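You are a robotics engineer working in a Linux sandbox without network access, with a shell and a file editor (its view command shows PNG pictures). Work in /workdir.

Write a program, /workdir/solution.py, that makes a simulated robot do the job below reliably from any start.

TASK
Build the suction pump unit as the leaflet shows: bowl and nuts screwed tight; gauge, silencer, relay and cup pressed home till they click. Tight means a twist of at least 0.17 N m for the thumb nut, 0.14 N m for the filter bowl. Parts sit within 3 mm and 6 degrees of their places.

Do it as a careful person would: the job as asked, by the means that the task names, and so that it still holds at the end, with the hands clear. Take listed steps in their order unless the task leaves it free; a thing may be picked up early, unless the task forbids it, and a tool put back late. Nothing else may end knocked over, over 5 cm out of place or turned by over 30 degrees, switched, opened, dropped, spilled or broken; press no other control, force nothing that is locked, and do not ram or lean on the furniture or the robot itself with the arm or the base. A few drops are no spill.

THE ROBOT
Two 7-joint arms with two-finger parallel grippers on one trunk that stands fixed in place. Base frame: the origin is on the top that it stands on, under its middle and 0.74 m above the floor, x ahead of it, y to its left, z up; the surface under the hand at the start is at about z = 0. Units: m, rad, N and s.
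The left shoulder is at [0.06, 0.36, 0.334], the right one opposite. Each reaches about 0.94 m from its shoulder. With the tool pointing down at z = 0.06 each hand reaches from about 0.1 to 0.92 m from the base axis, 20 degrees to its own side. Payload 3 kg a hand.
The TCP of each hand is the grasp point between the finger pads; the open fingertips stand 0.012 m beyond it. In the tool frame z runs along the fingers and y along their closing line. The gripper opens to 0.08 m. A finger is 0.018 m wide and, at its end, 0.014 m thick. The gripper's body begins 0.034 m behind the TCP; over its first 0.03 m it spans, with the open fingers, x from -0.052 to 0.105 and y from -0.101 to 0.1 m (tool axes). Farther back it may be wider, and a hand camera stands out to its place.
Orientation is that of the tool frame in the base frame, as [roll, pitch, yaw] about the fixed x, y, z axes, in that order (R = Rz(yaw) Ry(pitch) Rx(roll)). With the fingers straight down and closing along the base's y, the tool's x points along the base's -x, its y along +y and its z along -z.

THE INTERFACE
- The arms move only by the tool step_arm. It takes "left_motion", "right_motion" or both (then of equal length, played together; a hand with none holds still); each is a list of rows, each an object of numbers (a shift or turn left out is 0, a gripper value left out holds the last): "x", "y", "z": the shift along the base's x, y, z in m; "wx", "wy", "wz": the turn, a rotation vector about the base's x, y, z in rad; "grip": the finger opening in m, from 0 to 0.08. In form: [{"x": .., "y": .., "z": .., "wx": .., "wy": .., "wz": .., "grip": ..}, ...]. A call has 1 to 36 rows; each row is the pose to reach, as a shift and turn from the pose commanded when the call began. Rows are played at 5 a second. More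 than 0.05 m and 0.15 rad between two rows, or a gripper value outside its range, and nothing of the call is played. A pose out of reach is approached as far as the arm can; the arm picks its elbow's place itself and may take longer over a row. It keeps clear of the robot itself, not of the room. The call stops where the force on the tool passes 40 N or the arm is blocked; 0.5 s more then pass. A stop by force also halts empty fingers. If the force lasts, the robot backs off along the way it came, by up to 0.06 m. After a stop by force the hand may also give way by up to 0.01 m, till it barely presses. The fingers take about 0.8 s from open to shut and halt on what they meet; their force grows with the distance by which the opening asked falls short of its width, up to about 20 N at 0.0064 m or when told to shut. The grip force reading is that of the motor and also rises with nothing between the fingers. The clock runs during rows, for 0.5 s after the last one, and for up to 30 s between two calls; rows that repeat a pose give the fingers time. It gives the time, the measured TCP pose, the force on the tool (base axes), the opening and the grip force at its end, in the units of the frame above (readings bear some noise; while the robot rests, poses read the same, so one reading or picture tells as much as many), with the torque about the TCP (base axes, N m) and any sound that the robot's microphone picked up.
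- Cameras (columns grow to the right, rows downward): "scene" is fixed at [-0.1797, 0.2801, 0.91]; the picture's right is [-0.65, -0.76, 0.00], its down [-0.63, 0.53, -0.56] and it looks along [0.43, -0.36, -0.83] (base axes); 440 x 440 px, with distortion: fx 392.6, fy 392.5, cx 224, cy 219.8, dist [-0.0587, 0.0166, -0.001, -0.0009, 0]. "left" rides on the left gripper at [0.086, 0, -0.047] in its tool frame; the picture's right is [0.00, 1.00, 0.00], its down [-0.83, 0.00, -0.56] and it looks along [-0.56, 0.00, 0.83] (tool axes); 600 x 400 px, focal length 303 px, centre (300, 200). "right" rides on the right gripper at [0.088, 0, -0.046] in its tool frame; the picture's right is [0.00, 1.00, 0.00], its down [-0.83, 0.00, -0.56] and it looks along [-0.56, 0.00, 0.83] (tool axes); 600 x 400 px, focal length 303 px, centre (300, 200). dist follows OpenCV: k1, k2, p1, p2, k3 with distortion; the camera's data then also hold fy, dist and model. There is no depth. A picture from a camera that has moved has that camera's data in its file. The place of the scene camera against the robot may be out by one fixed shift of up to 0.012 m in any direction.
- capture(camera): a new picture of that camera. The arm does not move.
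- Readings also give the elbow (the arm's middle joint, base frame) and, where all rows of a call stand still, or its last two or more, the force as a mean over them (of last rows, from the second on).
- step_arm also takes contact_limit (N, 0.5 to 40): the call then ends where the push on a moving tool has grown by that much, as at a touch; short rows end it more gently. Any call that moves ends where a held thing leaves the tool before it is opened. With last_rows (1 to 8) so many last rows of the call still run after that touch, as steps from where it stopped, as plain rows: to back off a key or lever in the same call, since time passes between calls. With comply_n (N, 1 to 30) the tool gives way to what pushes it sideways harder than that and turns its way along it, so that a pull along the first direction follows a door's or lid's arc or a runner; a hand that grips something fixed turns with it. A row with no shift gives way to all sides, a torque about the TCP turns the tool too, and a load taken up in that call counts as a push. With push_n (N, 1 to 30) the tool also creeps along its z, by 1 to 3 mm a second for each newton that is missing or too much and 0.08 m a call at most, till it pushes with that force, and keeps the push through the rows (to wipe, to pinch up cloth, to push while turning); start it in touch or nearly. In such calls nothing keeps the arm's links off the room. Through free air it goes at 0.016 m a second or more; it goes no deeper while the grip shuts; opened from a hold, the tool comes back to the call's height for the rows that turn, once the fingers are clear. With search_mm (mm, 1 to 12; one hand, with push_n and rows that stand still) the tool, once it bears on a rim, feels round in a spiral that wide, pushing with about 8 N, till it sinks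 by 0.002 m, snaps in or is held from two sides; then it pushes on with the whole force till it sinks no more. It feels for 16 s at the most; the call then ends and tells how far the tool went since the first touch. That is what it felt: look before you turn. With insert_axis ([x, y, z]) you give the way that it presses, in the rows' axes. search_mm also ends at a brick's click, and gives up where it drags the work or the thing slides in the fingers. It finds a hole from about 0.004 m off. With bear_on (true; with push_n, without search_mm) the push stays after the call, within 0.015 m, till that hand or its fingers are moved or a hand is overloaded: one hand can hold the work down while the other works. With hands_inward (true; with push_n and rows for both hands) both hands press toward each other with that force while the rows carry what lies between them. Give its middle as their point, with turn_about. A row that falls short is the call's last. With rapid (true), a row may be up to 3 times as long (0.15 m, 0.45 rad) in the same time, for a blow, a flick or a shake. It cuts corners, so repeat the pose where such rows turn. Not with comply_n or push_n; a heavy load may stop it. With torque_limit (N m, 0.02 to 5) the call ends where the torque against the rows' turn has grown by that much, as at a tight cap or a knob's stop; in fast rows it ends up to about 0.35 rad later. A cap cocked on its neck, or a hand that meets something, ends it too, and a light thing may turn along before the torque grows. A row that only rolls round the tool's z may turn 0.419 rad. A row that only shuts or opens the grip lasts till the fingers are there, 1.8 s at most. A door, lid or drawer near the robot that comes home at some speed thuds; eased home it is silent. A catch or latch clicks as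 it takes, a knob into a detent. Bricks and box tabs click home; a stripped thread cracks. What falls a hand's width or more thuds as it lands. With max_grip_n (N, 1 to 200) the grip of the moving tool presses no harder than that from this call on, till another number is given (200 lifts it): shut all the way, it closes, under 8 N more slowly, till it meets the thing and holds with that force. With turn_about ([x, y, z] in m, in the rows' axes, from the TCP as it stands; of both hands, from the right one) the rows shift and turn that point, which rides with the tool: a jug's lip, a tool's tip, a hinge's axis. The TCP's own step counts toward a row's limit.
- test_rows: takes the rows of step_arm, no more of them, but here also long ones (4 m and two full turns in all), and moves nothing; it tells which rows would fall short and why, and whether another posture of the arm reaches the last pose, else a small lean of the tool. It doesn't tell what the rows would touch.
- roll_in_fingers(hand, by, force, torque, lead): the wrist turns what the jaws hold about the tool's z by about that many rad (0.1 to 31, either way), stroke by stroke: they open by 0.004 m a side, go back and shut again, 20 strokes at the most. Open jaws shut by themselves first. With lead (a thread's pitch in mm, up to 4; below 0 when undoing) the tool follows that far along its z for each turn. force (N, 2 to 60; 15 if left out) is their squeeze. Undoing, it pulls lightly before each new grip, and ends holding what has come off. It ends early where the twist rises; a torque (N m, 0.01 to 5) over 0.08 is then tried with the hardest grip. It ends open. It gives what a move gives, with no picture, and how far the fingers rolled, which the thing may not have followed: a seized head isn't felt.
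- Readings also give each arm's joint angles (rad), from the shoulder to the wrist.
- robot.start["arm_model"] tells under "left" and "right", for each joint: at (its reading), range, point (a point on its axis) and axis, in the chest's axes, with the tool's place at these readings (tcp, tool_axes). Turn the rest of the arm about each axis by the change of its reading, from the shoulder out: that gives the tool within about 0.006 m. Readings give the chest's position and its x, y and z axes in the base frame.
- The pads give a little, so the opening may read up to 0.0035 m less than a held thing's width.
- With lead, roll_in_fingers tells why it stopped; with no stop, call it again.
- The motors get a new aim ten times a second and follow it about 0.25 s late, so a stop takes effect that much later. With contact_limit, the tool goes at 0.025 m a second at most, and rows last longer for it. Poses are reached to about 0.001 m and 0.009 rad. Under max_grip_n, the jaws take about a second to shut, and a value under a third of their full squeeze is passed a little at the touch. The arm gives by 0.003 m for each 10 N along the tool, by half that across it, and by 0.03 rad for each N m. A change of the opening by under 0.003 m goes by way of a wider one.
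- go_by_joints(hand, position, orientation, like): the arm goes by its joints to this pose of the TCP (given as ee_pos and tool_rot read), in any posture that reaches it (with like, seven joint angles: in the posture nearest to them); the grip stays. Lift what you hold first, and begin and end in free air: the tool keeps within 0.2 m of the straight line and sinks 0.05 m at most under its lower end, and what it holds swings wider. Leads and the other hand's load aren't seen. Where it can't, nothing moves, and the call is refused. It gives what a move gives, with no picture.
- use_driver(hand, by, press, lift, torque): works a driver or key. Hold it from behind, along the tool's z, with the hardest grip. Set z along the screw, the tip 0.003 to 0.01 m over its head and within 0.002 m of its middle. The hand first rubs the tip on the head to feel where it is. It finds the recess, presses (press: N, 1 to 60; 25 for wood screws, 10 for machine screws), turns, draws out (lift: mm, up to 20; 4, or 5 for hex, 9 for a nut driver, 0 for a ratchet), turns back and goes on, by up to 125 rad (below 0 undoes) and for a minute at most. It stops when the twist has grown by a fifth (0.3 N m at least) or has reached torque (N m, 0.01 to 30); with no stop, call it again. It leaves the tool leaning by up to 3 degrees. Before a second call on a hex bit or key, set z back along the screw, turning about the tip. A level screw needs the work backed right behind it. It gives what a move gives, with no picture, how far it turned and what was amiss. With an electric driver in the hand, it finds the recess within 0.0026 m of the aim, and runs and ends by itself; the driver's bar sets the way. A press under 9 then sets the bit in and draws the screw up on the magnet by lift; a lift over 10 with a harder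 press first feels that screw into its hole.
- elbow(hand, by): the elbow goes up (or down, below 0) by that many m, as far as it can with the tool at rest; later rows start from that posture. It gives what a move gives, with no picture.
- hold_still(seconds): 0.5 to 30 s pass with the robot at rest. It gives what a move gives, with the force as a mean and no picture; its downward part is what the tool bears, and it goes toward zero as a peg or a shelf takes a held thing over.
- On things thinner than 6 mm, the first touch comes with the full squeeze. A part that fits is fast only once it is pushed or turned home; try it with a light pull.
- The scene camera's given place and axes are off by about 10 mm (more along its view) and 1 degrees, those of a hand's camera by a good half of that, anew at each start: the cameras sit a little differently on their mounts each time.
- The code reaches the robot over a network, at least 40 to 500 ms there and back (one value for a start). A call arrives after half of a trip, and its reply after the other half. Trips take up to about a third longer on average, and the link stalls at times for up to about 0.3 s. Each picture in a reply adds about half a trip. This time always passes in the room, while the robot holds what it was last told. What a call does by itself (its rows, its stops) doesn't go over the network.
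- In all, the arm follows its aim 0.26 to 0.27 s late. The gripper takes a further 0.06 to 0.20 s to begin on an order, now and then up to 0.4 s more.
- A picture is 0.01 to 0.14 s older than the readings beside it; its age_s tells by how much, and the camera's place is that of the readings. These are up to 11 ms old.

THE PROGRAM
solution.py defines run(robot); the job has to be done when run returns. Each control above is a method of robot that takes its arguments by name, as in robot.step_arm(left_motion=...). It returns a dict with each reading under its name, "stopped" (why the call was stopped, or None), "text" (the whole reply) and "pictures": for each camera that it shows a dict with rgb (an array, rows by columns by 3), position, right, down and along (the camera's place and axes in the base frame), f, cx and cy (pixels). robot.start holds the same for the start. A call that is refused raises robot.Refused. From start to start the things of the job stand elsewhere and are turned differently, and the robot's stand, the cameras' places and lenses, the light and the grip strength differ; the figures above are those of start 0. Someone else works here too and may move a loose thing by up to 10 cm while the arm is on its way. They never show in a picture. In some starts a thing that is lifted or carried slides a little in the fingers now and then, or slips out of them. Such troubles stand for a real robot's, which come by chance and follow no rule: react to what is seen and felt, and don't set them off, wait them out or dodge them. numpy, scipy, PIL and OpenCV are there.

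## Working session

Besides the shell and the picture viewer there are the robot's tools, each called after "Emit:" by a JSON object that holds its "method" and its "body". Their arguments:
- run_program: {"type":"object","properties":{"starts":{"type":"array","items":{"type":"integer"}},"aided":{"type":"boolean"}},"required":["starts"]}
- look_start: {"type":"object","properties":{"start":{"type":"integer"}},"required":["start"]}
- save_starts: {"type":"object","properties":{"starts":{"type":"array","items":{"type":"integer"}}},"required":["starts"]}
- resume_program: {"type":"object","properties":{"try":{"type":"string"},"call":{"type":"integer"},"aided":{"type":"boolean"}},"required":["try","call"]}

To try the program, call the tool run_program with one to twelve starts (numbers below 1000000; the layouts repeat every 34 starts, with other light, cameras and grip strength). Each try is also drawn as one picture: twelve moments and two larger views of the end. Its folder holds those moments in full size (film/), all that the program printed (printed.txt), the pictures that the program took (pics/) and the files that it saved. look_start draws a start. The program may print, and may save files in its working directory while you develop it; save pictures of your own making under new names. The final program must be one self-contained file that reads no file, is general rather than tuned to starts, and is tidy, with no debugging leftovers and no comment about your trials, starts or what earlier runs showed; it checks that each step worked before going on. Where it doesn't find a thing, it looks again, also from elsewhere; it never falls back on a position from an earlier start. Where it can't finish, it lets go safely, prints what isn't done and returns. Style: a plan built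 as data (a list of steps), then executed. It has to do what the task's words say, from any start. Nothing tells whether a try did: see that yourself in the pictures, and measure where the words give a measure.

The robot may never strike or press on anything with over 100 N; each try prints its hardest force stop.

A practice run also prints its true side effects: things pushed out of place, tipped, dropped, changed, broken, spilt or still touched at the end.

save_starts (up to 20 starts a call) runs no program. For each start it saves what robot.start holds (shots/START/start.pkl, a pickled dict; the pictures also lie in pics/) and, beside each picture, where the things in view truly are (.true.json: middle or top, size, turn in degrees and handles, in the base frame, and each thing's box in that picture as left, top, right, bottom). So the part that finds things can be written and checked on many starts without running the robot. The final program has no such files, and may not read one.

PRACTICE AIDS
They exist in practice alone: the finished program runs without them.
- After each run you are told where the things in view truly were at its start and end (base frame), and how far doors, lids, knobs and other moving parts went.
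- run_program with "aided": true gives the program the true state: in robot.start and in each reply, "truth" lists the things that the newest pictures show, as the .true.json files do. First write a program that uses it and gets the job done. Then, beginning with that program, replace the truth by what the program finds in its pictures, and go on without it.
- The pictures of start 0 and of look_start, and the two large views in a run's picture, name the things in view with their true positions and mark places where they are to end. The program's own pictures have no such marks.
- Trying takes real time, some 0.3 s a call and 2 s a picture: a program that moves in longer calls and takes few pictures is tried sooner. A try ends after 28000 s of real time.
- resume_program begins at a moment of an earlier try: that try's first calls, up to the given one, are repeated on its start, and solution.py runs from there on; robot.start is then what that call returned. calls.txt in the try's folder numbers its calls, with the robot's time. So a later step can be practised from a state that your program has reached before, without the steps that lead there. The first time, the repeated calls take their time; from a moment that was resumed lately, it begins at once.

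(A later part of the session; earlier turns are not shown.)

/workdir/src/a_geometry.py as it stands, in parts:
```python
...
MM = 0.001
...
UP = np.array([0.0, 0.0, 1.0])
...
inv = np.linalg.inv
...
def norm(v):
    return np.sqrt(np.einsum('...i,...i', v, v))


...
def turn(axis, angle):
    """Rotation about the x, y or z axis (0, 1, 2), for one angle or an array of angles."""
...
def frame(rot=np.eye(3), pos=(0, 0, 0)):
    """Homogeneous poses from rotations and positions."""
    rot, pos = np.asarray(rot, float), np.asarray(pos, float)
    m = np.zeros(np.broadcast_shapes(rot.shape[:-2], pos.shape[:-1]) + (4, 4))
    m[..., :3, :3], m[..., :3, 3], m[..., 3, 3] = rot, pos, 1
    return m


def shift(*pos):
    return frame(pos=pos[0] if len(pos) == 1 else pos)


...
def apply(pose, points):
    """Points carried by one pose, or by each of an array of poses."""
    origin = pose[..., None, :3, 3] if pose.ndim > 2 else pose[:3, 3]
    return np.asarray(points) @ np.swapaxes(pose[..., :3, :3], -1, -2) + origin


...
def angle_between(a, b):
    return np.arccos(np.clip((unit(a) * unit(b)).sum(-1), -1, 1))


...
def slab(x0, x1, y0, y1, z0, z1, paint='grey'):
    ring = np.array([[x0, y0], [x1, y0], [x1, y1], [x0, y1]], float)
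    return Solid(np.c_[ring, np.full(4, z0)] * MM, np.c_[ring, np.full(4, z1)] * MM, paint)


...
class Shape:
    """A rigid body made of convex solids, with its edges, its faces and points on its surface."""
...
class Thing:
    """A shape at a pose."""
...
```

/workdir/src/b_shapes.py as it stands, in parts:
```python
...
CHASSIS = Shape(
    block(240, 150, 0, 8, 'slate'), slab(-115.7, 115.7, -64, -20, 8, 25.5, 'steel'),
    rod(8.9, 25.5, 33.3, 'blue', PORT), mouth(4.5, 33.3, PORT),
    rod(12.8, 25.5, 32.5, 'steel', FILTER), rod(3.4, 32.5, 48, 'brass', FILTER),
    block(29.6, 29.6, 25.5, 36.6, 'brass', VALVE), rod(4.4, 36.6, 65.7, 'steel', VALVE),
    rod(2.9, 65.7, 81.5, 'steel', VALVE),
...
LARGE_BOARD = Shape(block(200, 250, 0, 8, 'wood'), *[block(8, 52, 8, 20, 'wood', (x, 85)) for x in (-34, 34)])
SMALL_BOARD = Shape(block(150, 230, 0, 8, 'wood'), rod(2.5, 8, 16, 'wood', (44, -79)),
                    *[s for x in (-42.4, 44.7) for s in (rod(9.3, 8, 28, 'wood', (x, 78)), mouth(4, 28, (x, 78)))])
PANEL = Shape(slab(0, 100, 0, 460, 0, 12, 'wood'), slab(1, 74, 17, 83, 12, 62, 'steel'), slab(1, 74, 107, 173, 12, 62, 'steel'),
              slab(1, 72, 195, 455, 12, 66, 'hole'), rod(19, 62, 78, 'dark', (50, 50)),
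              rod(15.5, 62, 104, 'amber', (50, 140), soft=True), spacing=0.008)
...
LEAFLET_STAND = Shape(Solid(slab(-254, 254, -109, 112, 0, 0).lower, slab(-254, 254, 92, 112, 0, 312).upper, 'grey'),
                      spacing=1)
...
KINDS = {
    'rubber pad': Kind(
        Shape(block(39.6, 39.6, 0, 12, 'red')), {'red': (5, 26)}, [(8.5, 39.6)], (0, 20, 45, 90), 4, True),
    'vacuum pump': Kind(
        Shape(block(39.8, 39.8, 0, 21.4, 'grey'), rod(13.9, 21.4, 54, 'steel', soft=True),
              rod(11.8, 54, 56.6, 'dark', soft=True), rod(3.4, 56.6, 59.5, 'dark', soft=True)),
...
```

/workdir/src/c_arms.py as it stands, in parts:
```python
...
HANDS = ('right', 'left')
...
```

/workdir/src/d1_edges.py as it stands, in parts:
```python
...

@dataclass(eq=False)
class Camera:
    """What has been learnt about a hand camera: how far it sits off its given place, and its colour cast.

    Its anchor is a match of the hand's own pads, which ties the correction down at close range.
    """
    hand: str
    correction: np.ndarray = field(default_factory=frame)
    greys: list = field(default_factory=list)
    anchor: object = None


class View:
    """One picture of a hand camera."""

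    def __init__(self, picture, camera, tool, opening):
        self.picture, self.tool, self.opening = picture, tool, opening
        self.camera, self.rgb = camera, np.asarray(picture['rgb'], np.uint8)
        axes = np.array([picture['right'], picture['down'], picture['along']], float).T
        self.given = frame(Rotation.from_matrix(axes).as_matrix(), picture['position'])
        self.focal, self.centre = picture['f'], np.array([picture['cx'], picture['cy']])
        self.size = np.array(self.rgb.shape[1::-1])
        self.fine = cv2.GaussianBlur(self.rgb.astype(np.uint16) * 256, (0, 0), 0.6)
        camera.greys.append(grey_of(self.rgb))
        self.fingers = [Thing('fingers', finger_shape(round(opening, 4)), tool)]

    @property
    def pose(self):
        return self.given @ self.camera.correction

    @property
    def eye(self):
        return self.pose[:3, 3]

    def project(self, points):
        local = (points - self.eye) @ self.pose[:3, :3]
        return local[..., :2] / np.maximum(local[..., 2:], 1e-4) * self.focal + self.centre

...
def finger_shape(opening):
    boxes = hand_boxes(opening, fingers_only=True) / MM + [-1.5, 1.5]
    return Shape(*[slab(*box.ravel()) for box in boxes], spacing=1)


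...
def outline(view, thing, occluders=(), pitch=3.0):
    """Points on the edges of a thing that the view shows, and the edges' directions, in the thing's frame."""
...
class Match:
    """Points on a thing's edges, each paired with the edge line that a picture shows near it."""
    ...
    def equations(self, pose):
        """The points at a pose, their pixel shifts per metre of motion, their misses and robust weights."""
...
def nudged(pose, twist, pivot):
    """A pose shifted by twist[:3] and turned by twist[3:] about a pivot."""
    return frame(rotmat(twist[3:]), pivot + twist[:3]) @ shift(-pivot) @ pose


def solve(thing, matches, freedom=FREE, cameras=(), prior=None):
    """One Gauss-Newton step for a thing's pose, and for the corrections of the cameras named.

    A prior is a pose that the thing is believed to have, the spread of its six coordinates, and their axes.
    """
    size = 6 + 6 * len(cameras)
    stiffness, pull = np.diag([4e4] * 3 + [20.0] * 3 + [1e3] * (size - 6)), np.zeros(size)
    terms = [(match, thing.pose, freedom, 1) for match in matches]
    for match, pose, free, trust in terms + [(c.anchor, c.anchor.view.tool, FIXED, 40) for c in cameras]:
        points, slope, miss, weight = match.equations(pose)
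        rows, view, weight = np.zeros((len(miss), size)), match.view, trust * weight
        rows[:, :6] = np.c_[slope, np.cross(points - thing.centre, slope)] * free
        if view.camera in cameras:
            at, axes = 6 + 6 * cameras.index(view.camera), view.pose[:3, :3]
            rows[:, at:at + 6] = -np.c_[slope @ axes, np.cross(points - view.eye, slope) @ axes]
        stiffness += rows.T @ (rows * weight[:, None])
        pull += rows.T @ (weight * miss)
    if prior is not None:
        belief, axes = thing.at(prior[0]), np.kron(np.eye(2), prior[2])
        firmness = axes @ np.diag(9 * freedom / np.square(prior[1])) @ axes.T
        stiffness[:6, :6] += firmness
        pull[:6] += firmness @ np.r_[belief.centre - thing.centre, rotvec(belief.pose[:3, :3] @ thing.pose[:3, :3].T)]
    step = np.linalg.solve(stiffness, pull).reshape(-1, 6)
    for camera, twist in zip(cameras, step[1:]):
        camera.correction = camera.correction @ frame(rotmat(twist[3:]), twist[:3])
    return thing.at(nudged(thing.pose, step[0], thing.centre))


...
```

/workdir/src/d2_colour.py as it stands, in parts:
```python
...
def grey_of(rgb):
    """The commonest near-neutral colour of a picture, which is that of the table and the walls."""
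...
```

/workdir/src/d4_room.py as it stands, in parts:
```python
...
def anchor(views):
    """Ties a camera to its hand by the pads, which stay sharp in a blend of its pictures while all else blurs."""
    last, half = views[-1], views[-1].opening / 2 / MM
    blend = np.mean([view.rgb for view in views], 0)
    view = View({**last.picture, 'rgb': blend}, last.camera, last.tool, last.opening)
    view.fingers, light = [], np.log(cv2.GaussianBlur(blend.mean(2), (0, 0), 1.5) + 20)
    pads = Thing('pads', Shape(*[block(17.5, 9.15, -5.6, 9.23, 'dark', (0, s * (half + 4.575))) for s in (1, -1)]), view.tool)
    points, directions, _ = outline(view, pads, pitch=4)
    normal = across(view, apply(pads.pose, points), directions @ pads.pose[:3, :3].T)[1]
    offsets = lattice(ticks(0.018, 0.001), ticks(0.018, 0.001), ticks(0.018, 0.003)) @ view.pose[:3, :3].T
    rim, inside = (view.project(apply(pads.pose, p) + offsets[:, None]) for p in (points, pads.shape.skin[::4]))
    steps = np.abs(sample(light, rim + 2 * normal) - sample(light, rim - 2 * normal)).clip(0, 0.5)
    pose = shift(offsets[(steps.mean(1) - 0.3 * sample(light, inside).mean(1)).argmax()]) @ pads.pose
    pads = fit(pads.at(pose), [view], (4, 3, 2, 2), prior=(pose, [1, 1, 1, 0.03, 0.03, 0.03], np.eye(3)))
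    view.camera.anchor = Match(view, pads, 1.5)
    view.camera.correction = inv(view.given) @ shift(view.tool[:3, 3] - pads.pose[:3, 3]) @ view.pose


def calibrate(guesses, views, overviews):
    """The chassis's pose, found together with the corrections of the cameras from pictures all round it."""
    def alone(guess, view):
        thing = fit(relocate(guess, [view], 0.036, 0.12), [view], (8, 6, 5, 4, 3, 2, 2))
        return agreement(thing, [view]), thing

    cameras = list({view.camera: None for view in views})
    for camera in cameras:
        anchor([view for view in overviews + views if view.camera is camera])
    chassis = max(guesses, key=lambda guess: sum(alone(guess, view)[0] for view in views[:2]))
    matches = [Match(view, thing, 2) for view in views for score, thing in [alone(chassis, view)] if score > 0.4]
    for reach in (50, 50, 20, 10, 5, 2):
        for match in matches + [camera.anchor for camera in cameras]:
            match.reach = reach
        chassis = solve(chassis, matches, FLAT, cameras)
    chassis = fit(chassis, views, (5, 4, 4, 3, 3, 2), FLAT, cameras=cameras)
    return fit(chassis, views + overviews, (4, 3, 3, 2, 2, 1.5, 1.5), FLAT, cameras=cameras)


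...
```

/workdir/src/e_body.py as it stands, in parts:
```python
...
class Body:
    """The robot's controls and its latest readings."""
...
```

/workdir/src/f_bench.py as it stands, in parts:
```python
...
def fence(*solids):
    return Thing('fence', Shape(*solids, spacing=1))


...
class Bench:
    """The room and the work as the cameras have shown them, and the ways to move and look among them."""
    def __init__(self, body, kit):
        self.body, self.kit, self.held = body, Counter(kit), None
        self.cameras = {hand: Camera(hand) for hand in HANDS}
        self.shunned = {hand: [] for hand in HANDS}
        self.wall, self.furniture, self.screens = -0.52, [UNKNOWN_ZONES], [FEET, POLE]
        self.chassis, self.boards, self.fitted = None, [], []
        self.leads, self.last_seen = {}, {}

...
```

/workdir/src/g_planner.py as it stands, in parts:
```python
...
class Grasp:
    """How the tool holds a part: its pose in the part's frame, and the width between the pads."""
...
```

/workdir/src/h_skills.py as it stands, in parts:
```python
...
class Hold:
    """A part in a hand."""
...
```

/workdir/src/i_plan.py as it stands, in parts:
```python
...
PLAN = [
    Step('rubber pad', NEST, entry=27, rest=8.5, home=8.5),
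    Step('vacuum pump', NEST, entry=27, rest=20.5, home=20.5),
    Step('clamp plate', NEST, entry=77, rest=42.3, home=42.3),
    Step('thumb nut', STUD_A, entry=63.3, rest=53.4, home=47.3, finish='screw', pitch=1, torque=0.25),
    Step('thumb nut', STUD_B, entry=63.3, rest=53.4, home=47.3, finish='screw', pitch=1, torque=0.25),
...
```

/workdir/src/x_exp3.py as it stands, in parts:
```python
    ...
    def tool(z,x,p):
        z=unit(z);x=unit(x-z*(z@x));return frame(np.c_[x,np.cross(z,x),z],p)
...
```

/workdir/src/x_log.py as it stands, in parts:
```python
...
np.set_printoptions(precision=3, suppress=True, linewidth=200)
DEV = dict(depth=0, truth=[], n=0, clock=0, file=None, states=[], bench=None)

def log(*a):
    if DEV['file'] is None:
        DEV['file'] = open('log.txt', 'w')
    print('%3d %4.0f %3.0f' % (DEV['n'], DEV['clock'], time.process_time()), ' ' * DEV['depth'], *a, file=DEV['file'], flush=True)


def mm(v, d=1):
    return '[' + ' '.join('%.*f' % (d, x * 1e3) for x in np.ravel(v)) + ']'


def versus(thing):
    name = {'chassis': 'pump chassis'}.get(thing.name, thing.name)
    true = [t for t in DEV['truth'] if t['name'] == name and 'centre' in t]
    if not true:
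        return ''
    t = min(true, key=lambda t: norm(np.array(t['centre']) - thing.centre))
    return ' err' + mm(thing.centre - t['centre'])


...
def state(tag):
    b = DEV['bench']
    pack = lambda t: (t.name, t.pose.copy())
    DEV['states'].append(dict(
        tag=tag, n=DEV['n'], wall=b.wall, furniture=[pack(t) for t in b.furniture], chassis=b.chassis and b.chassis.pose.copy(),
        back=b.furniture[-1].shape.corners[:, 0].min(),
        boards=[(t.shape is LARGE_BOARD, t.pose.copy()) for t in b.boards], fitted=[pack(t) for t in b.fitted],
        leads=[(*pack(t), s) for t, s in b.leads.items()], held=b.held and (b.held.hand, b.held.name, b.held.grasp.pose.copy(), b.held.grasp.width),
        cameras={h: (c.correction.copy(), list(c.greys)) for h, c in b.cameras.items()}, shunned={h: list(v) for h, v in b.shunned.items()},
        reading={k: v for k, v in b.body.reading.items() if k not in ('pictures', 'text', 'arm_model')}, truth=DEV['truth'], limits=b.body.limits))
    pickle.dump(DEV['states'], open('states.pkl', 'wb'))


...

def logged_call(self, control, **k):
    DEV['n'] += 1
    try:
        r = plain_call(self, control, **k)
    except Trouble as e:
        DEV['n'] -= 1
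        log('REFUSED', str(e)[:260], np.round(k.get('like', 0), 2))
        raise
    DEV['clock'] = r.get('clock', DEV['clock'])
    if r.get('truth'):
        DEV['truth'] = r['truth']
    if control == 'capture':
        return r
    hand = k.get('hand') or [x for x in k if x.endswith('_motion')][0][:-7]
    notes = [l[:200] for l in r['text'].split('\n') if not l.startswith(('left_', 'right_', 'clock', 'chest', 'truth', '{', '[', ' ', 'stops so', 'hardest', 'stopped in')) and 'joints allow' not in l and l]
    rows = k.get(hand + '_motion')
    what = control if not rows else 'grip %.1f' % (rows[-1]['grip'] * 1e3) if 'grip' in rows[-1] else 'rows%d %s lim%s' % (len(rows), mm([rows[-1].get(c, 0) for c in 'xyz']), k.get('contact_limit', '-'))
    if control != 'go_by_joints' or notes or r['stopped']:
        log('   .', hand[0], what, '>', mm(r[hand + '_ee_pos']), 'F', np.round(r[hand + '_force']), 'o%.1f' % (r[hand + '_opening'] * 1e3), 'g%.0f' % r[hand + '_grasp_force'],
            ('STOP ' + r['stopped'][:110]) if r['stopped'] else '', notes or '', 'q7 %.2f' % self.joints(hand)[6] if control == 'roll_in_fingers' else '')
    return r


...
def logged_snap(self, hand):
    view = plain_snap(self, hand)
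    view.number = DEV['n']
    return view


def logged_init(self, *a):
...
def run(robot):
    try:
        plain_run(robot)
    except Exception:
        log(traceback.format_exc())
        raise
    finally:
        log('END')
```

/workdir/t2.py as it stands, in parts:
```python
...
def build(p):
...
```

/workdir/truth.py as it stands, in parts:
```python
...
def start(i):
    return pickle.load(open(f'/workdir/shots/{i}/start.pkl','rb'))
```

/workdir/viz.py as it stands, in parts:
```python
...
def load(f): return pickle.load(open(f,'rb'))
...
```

```bash
cd /workdir; python3 - <<'EOF'
s=open('src/d1_edges.py').read()
a=s.index('@dataclass(eq=False)\nclass Camera');b=s.index('    @property\n    def eye')
s=s[:a]+'''@dataclass(eq=False)
class Camera:
    """What has been learnt about a hand camera: its pose in the tool frame and its colour cast.

    Its anchor is a match of the hand's own pads, which ties that pose down at close range.
    """
    hand: str
    mount: np.ndarray
    greys: list = field(default_factory=list)
    anchor: object = None


def given_pose(picture):
    axes = np.array([picture['right'], picture['down'], picture['along']], float).T
    return frame(Rotation.from_matrix(axes).as_matrix(), picture['position'])


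class View:
    """One picture of a hand camera, with the tool's pose and opening at that time."""

    def __init__(self, picture, camera, tool, opening):
        self.picture, self.camera, self.tool, self.opening = picture, camera, tool, opening
        self.rgb = np.asarray(picture['rgb'], np.uint8)
        self.focal, self.centre = picture['f'], np.array([picture['cx'], picture['cy']])
        self.size = np.array(self.rgb.shape[1::-1])
        self.fine = cv2.GaussianBlur(self.rgb.astype(np.uint16) * 256, (0, 0), 0.6)
        self.fingers = [Thing('fingers', finger_shape(round(opening, 4)), tool)]
        camera.greys.append(grey_of(self.rgb))

    @property
    def pose(self):
        return self.tool @ self.camera.mount

'''+s[b:]
s=s.replace("camera.correction = camera.correction @","camera.mount = camera.mount @").replace("and for the corrections of the cameras named","and for the mounts of the cameras named")
open('src/d1_edges.py','w').write(s)
s=open('src/d4_room.py').read()
s=s.replace("    view.camera.correction = inv(view.given) @ shift(view.tool[:3, 3] - pads.pose[:3, 3]) @ view.pose","    view.camera.mount = inv(view.tool) @ shift(view.tool[:3, 3] - pads.pose[:3, 3]) @ view.pose")
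s=s.replace("with the corrections of the cameras","with the mounts of the cameras")
open('src/d4_room.py','w').write(s)
s=open('src/f_bench.py').read()
s=s.replace("self.cameras = {hand: Camera(hand) for hand in HANDS}","self.cameras = {h: Camera(h, inv(body.pose(h)) @ given_pose(body.reading['pictures'][h])) for h in HANDS}")
open('src/f_bench.py','w').write(s)
s=open('src/x_log.py').read()
s=s.replace("(c.correction.copy(), list(c.greys))","(c.mount.copy(), list(c.greys))")
s=s.replace("    view.number = DEV['n']\n","    view.number = DEV['n']\n    DEV['shots'].append(dict(n=DEV['n'], hand=hand, tool=view.tool, opening=view.opening, truth=DEV['truth']))\n    pickle.dump(DEV['shots'], open('shots.pkl', 'wb'))\n")
s=s.replace("states=[], bench=None)","states=[], shots=[], bench=None)")
s=s.replace("    return ' err' + mm(thing.centre - t['centre'])","    return ' err' + mm(thing.centre - t['centre']) + (' T%d' % t['tilt'] if abs(t['tilt'] - np.degrees(angle_between(thing.axis, UP))) > 2.5 else '')")
s=s.replace("""def logged_call(self, control, **k):
    DEV['n'] += 1""","""def logged_call(self, control, **k):
    DEV['n'] += 1
    if DEV['clock'] > DEV.get('limit', 2700):
        raise SystemExit('out of practice time')""")
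s=s.replace("""    except Exception:
        log(traceback""","""    except SystemExit:
        log('TIME LIMIT')
    except Exception:
        log(traceback""")
open('src/x_log.py','w').write(s)
EOF
cat src/x_exam.py; cat > dev.py <<'EOF'
import os
os.environ["OMP_NUM_THREADS"]=os.environ["OPENBLAS_NUM_THREADS"]="1"
import numpy as np,cv2,glob,json,os,pickle,sys,time,re
np.set_printoptions(precision=3,suppress=True,linewidth=200)
for f in sorted(glob.glob('/workdir/src/[a-w]*_*.py')): exec(compile(open(f).read(),f,'exec'))
from viz import load,grid
import truth as TR
def draw(view,things,S=2,occ=True,crop=None,gain=1.3,col=(0,255,0),flip=True):
    im=cv2.resize(cv2.convertScaleAbs(view.rgb[...,::-1],alpha=gain),None,fx=S,fy=S,interpolation=cv2.INTER_CUBIC)
    for t in things:
        p=outline(view,t,[o for o in things if o is not t] if occ else (),pitch=4/S)[0]
        for u,v in np.floor(view.project(apply(t.pose,p))*S).astype(int): im[v,u]=col
    if crop is not None:
        u,v=np.clip((view.project(crop[0])*S).astype(int),0,view.size*S);r=int(crop[1])
        im=cv2.copyMakeBorder(im,r,r,r,r,0)[v:v+2*r,u:u+2*r]
    return im[::-1,::-1].copy() if flip else im
def dimfit(build,par,items,reaches,free,prior=2.0,verbose=True):
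    """items: list of [Thing, views, dof mask, occluders]"""
    keys=list(free)
    for reach in reaches:
        sh=Shape(*build(par),spacing=1);dsh=[]
        for k in keys:
            e=.01;s=Shape(*build({**par,k:par[k]+e}),spacing=1)
            if len(s.tail)!=len(sh.tail): e=-.01;s=Shape(*build({**par,k:par[k]+e}),spacing=1)
            dsh.append(((s.tail-sh.tail)/e,(s.head-sh.head)/e))
        N=len(keys)+6*len(items);H=np.zeros((N,N));g=np.zeros(N);E=[]
        for i,(t,vs,mask,occ) in enumerate(items):
            t.shape=sh
            for v in vs:
                m=Match(v,t,reach,occ,2);e=m.edges
                if len(e)<10: continue
                X,sl,miss,w=m.equations(t.pose)
                J=np.zeros((len(X),N));f=(norm(m.points-sh.tail[e])/norm(sh.head-sh.tail)[e])[:,None]
                for j,(a,b) in enumerate(dsh): J[:,j]=(((a[e]*(1-f)+b[e]*f)@t.pose[:3,:3].T)*sl).sum(1)
                o=len(keys)+6*i;J[:,o:o+6]=np.c_[sl,np.cross(X-t.centre,sl)]*mask
                H+=J.T@(J*w[:,None]);g+=J.T@(w*miss);E.append(np.sqrt((w*miss**2).sum()/(w.sum()+1e-9)))
        x=np.linalg.solve(H+np.diag(np.r_[np.full(len(keys),1/prior**2),np.tile([1e4]*3+[5]*3,len(items))]),g)
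        for j,k in enumerate(keys): par[k]+=x[j]
        for i,(t,*_) in enumerate(items): t.pose=nudged(t.pose,x[len(keys)+6*i:][:6],t.centre)
    if verbose: print('rms',np.round(np.mean(E),2),{k:round(float(par[k]),2) for k in keys})
    return par
def tpose(t): return frame(turn(2,np.radians(t['yaw'])),np.array(t['centre'])-[0,0,t['size'][2]/2])
def folder(d): return f'/workdir/keep/{d}' if os.path.exists(f'/workdir/keep/{d}') else f'/workdir/runs/{d}'
def states(d): return load(folder(d)+'/states.pkl')
def stateat(S,n,tag=''): return [s for s in S if s['n']<=n and s['tag'].startswith(tag)][-1]
START0=TR.start(0)
def restore(s):
    class R: start=dict(s['reading'],arm_model=START0['arm_model'],pictures=START0['pictures'])
    b=Bench(Body(R),[x.part for x in PLAN]);b.wall=s['wall']
    F=dict(s['furniture'])
    if 'stand' in F:
        st,pn=Thing('stand',LEAFLET_STAND,F['stand']),Thing('panel',PANEL,F['panel'])
        b.furniture=[st,pn,fence(slab(s['back']/MM,1200,-1400,900,0,1500))];b.screens+=[st,pn]
    if s['chassis'] is not None: b.chassis=Thing('chassis',CHASSIS,s['chassis'])
    b.boards=[Thing('board',LARGE_BOARD if big else SMALL_BOARD,p) for big,p in s['boards']]
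    b.fitted=[Thing(n,KINDS[n].shape,p.copy()) for n,p in s['fitted']]
    b.leads={Thing(n,KINDS[n].shape,p):sc for n,p,sc in s['leads']}
    if s['held']: h,n,p,w=s['held'][:4];b.held=Hold(h,n,Grasp(KINDS[n].shape,p,w))
    for h,(c,g) in s['cameras'].items(): b.cameras[h].mount,b.cameras[h].greys=c,list(g)
    b.shunned=s['shunned'];return b
def callviews(d,b,want=None):
    """views by call number"""
    F=sorted([f for f in glob.glob(folder(d)+'/pics/*.png') if not os.path.basename(f).startswith('000')],key=lambda f:int(os.path.basename(f).split('_')[0]))
    V={}
    for s,f in zip(load(folder(d)+'/shots.pkl'),F):
        if want is None or s['n'] in want:
            p=json.load(open(f[:-4]+'.json'));p['rgb']=cv2.imread(f)[...,::-1].copy()
            v=V[s['n']]=View(p,b.cameras[s['hand']],s['tool'],s['opening']);v.number=s['n'];v.truth=s['truth']
    return V
def true(truth,name,near):
    T=[t for t in truth if t['name']=={'chassis':'pump chassis'}.get(name,name) and 'centre' in t];return min(T,key=lambda t:norm(t['centre']-near)) if T else None
EOF
grep -n "fingers\b" src/h_skills.py src/f_bench.py | head; grep -n "given" src/[a-w]*_*.py
```

```text
def plain_run(robot):
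    f = Fitter(robot, [s.part for s in PLAN]); b = f.bench
    try:
        b.survey()
        done = []
        for s in PLAN:
            try:
                t = b.find(s.part)
            except Trouble as e:
                continue
            log('FOUND', show(t), b.leads[t]); done.append((t.name, t.pose, b.leads[t]))
            if s.part == 'thumb nut':
                b.leads[t] = b.leads[t] * 0.01 + 0.26 - 0.001 * len(done)
        state('examined')
    except Trouble as e:
        print('trouble', e)
src/h_skills.py:73:        raise Trouble(f'the {step.part} keeps shifting in the fingers')
src/h_skills.py:98:            raise Trouble(f'the fingers missed the {part.name}')
src/h_skills.py:109:            raise Trouble(f'the {held.name} slipped out of the fingers')
src/h_skills.py:112:            raise Trouble(f'the {held.name} turned in the fingers')
src/h_skills.py:117:        tool, fingers = self.body.pose(held.hand), [view.fingers for view in views]
src/h_skills.py:125:            part = fit(belief.at(pose), views, (5, 4, 3, 2, 1.5), FREE, fingers, prior=prior)
src/h_skills.py:126:            options.append((agreement(part, views, fingers) * (1.15 if slack == 1 else 1), part))
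src/h_skills.py:304:            reply = body.call('roll_in_fingers', hand=hand, by=30, force=15, torque=step.torque, lead=step.pitch)
src/c_arms.py:153:        """The room round the hand, and round a load given as points in the tool frame, at each tool pose."""
src/d1_edges.py:26:def given_pose(picture):
src/f_bench.py:34:        self.cameras = {h: Camera(h, inv(body.pose(h)) @ given_pose(body.reading['pictures'][h])) for h in HANDS}
```

```bash
cd /workdir && ls && wc -l src/*.py && cat mk.sh lg.sh
```

```text
c0.pkl
c1.pkl
data
dev.py
fake.py
keep
kin0.py
lg.sh
lib0.py
log.txt
mk.sh
o1.txt
o2.txt
pics
prof
runs
shots
solution.py
src
src_old1
start0
t1.py
t10.py
t11.py
t12.py
t13.py
t14.py
t15.py
t16.py
t17.py
t18.py
t19.py
t2.py
t20.py
t21.py
t22.py
t23.py
t24.py
t25.py
t26.py
t27.py
t28.py
t29.py
t3.py
t30.py
t31.py
t32.py
t33.py
t34.py
t35.py
t36.py
t37.py
t38.py
t39.py
t4.py
t40.py
t41.py
t42.py
t43.py
t5.py
t6.py
t7.py
t8.py
t9.py
truth.py
viz.py
   287 src/a_geometry.py
   114 src/b_shapes.py
   274 src/c_arms.py
   185 src/d1_edges.py
   130 src/d2_colour.py
   129 src/d3_find.py
    95 src/d4_room.py
    73 src/e_body.py
    54 src/exp0.py
   313 src/f_bench.py
   269 src/g_planner.py
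   312 src/h_skills.py
    34 src/i_plan.py
    73 src/kin.py
    94 src/x_collect.py
    18 src/x_exam.py
   130 src/x_exp1.py
    55 src/x_exp2.py
    36 src/x_exp3.py
    44 src/x_exp4.py
   185 src/x_log.py
    66 src/x_survey0.py
  2970 total
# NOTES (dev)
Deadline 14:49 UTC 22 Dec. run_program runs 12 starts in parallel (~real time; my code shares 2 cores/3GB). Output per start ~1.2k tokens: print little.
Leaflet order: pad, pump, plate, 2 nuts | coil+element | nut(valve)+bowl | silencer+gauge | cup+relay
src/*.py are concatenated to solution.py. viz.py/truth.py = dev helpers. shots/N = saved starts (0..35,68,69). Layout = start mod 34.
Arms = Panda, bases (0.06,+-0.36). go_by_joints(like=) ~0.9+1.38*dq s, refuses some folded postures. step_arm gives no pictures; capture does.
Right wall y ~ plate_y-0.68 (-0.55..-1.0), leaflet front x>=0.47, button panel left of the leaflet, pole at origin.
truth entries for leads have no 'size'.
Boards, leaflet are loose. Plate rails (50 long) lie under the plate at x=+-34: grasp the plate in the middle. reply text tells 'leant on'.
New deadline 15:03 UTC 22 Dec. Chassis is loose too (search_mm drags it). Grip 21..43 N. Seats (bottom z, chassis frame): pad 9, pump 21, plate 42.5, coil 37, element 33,
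valve nut touch 72.5 -> tight 66.5 (37 rad), bowl touch 31 -> 25 (19 rad), silencer 15 ('heard: snap', low force). search_mm=4 slid silencer off fitting. push_n=28 slides fingers.
#!/bin/sh
# usage: mk.sh [extra file]
cd /workdir && cat src/[a-w]*_*.py $@ > solution.py && python3 -c "import solution"
#!/bin/sh
# lg.sh folder from to [v]   : compact log between call numbers
awk -v a=$2 -v b=$3 '$1+0>=a && $1+0<=b' runs/$1/log.txt | if [ -z "$4" ]; then grep -v -E '   \. | look |study|lead '; else grep -v -E 'lead '; fi | sed -E 's/^ *([0-9]+) +[0-9]+ +[0-9]+ +/\1 /; s/vacuum |thumb |filter |bronze |suction |rubber |clamp |valve //g; s/stopped in row/row/; s/; the commanded pose.*//' | cut -c1-${W:-200}
```

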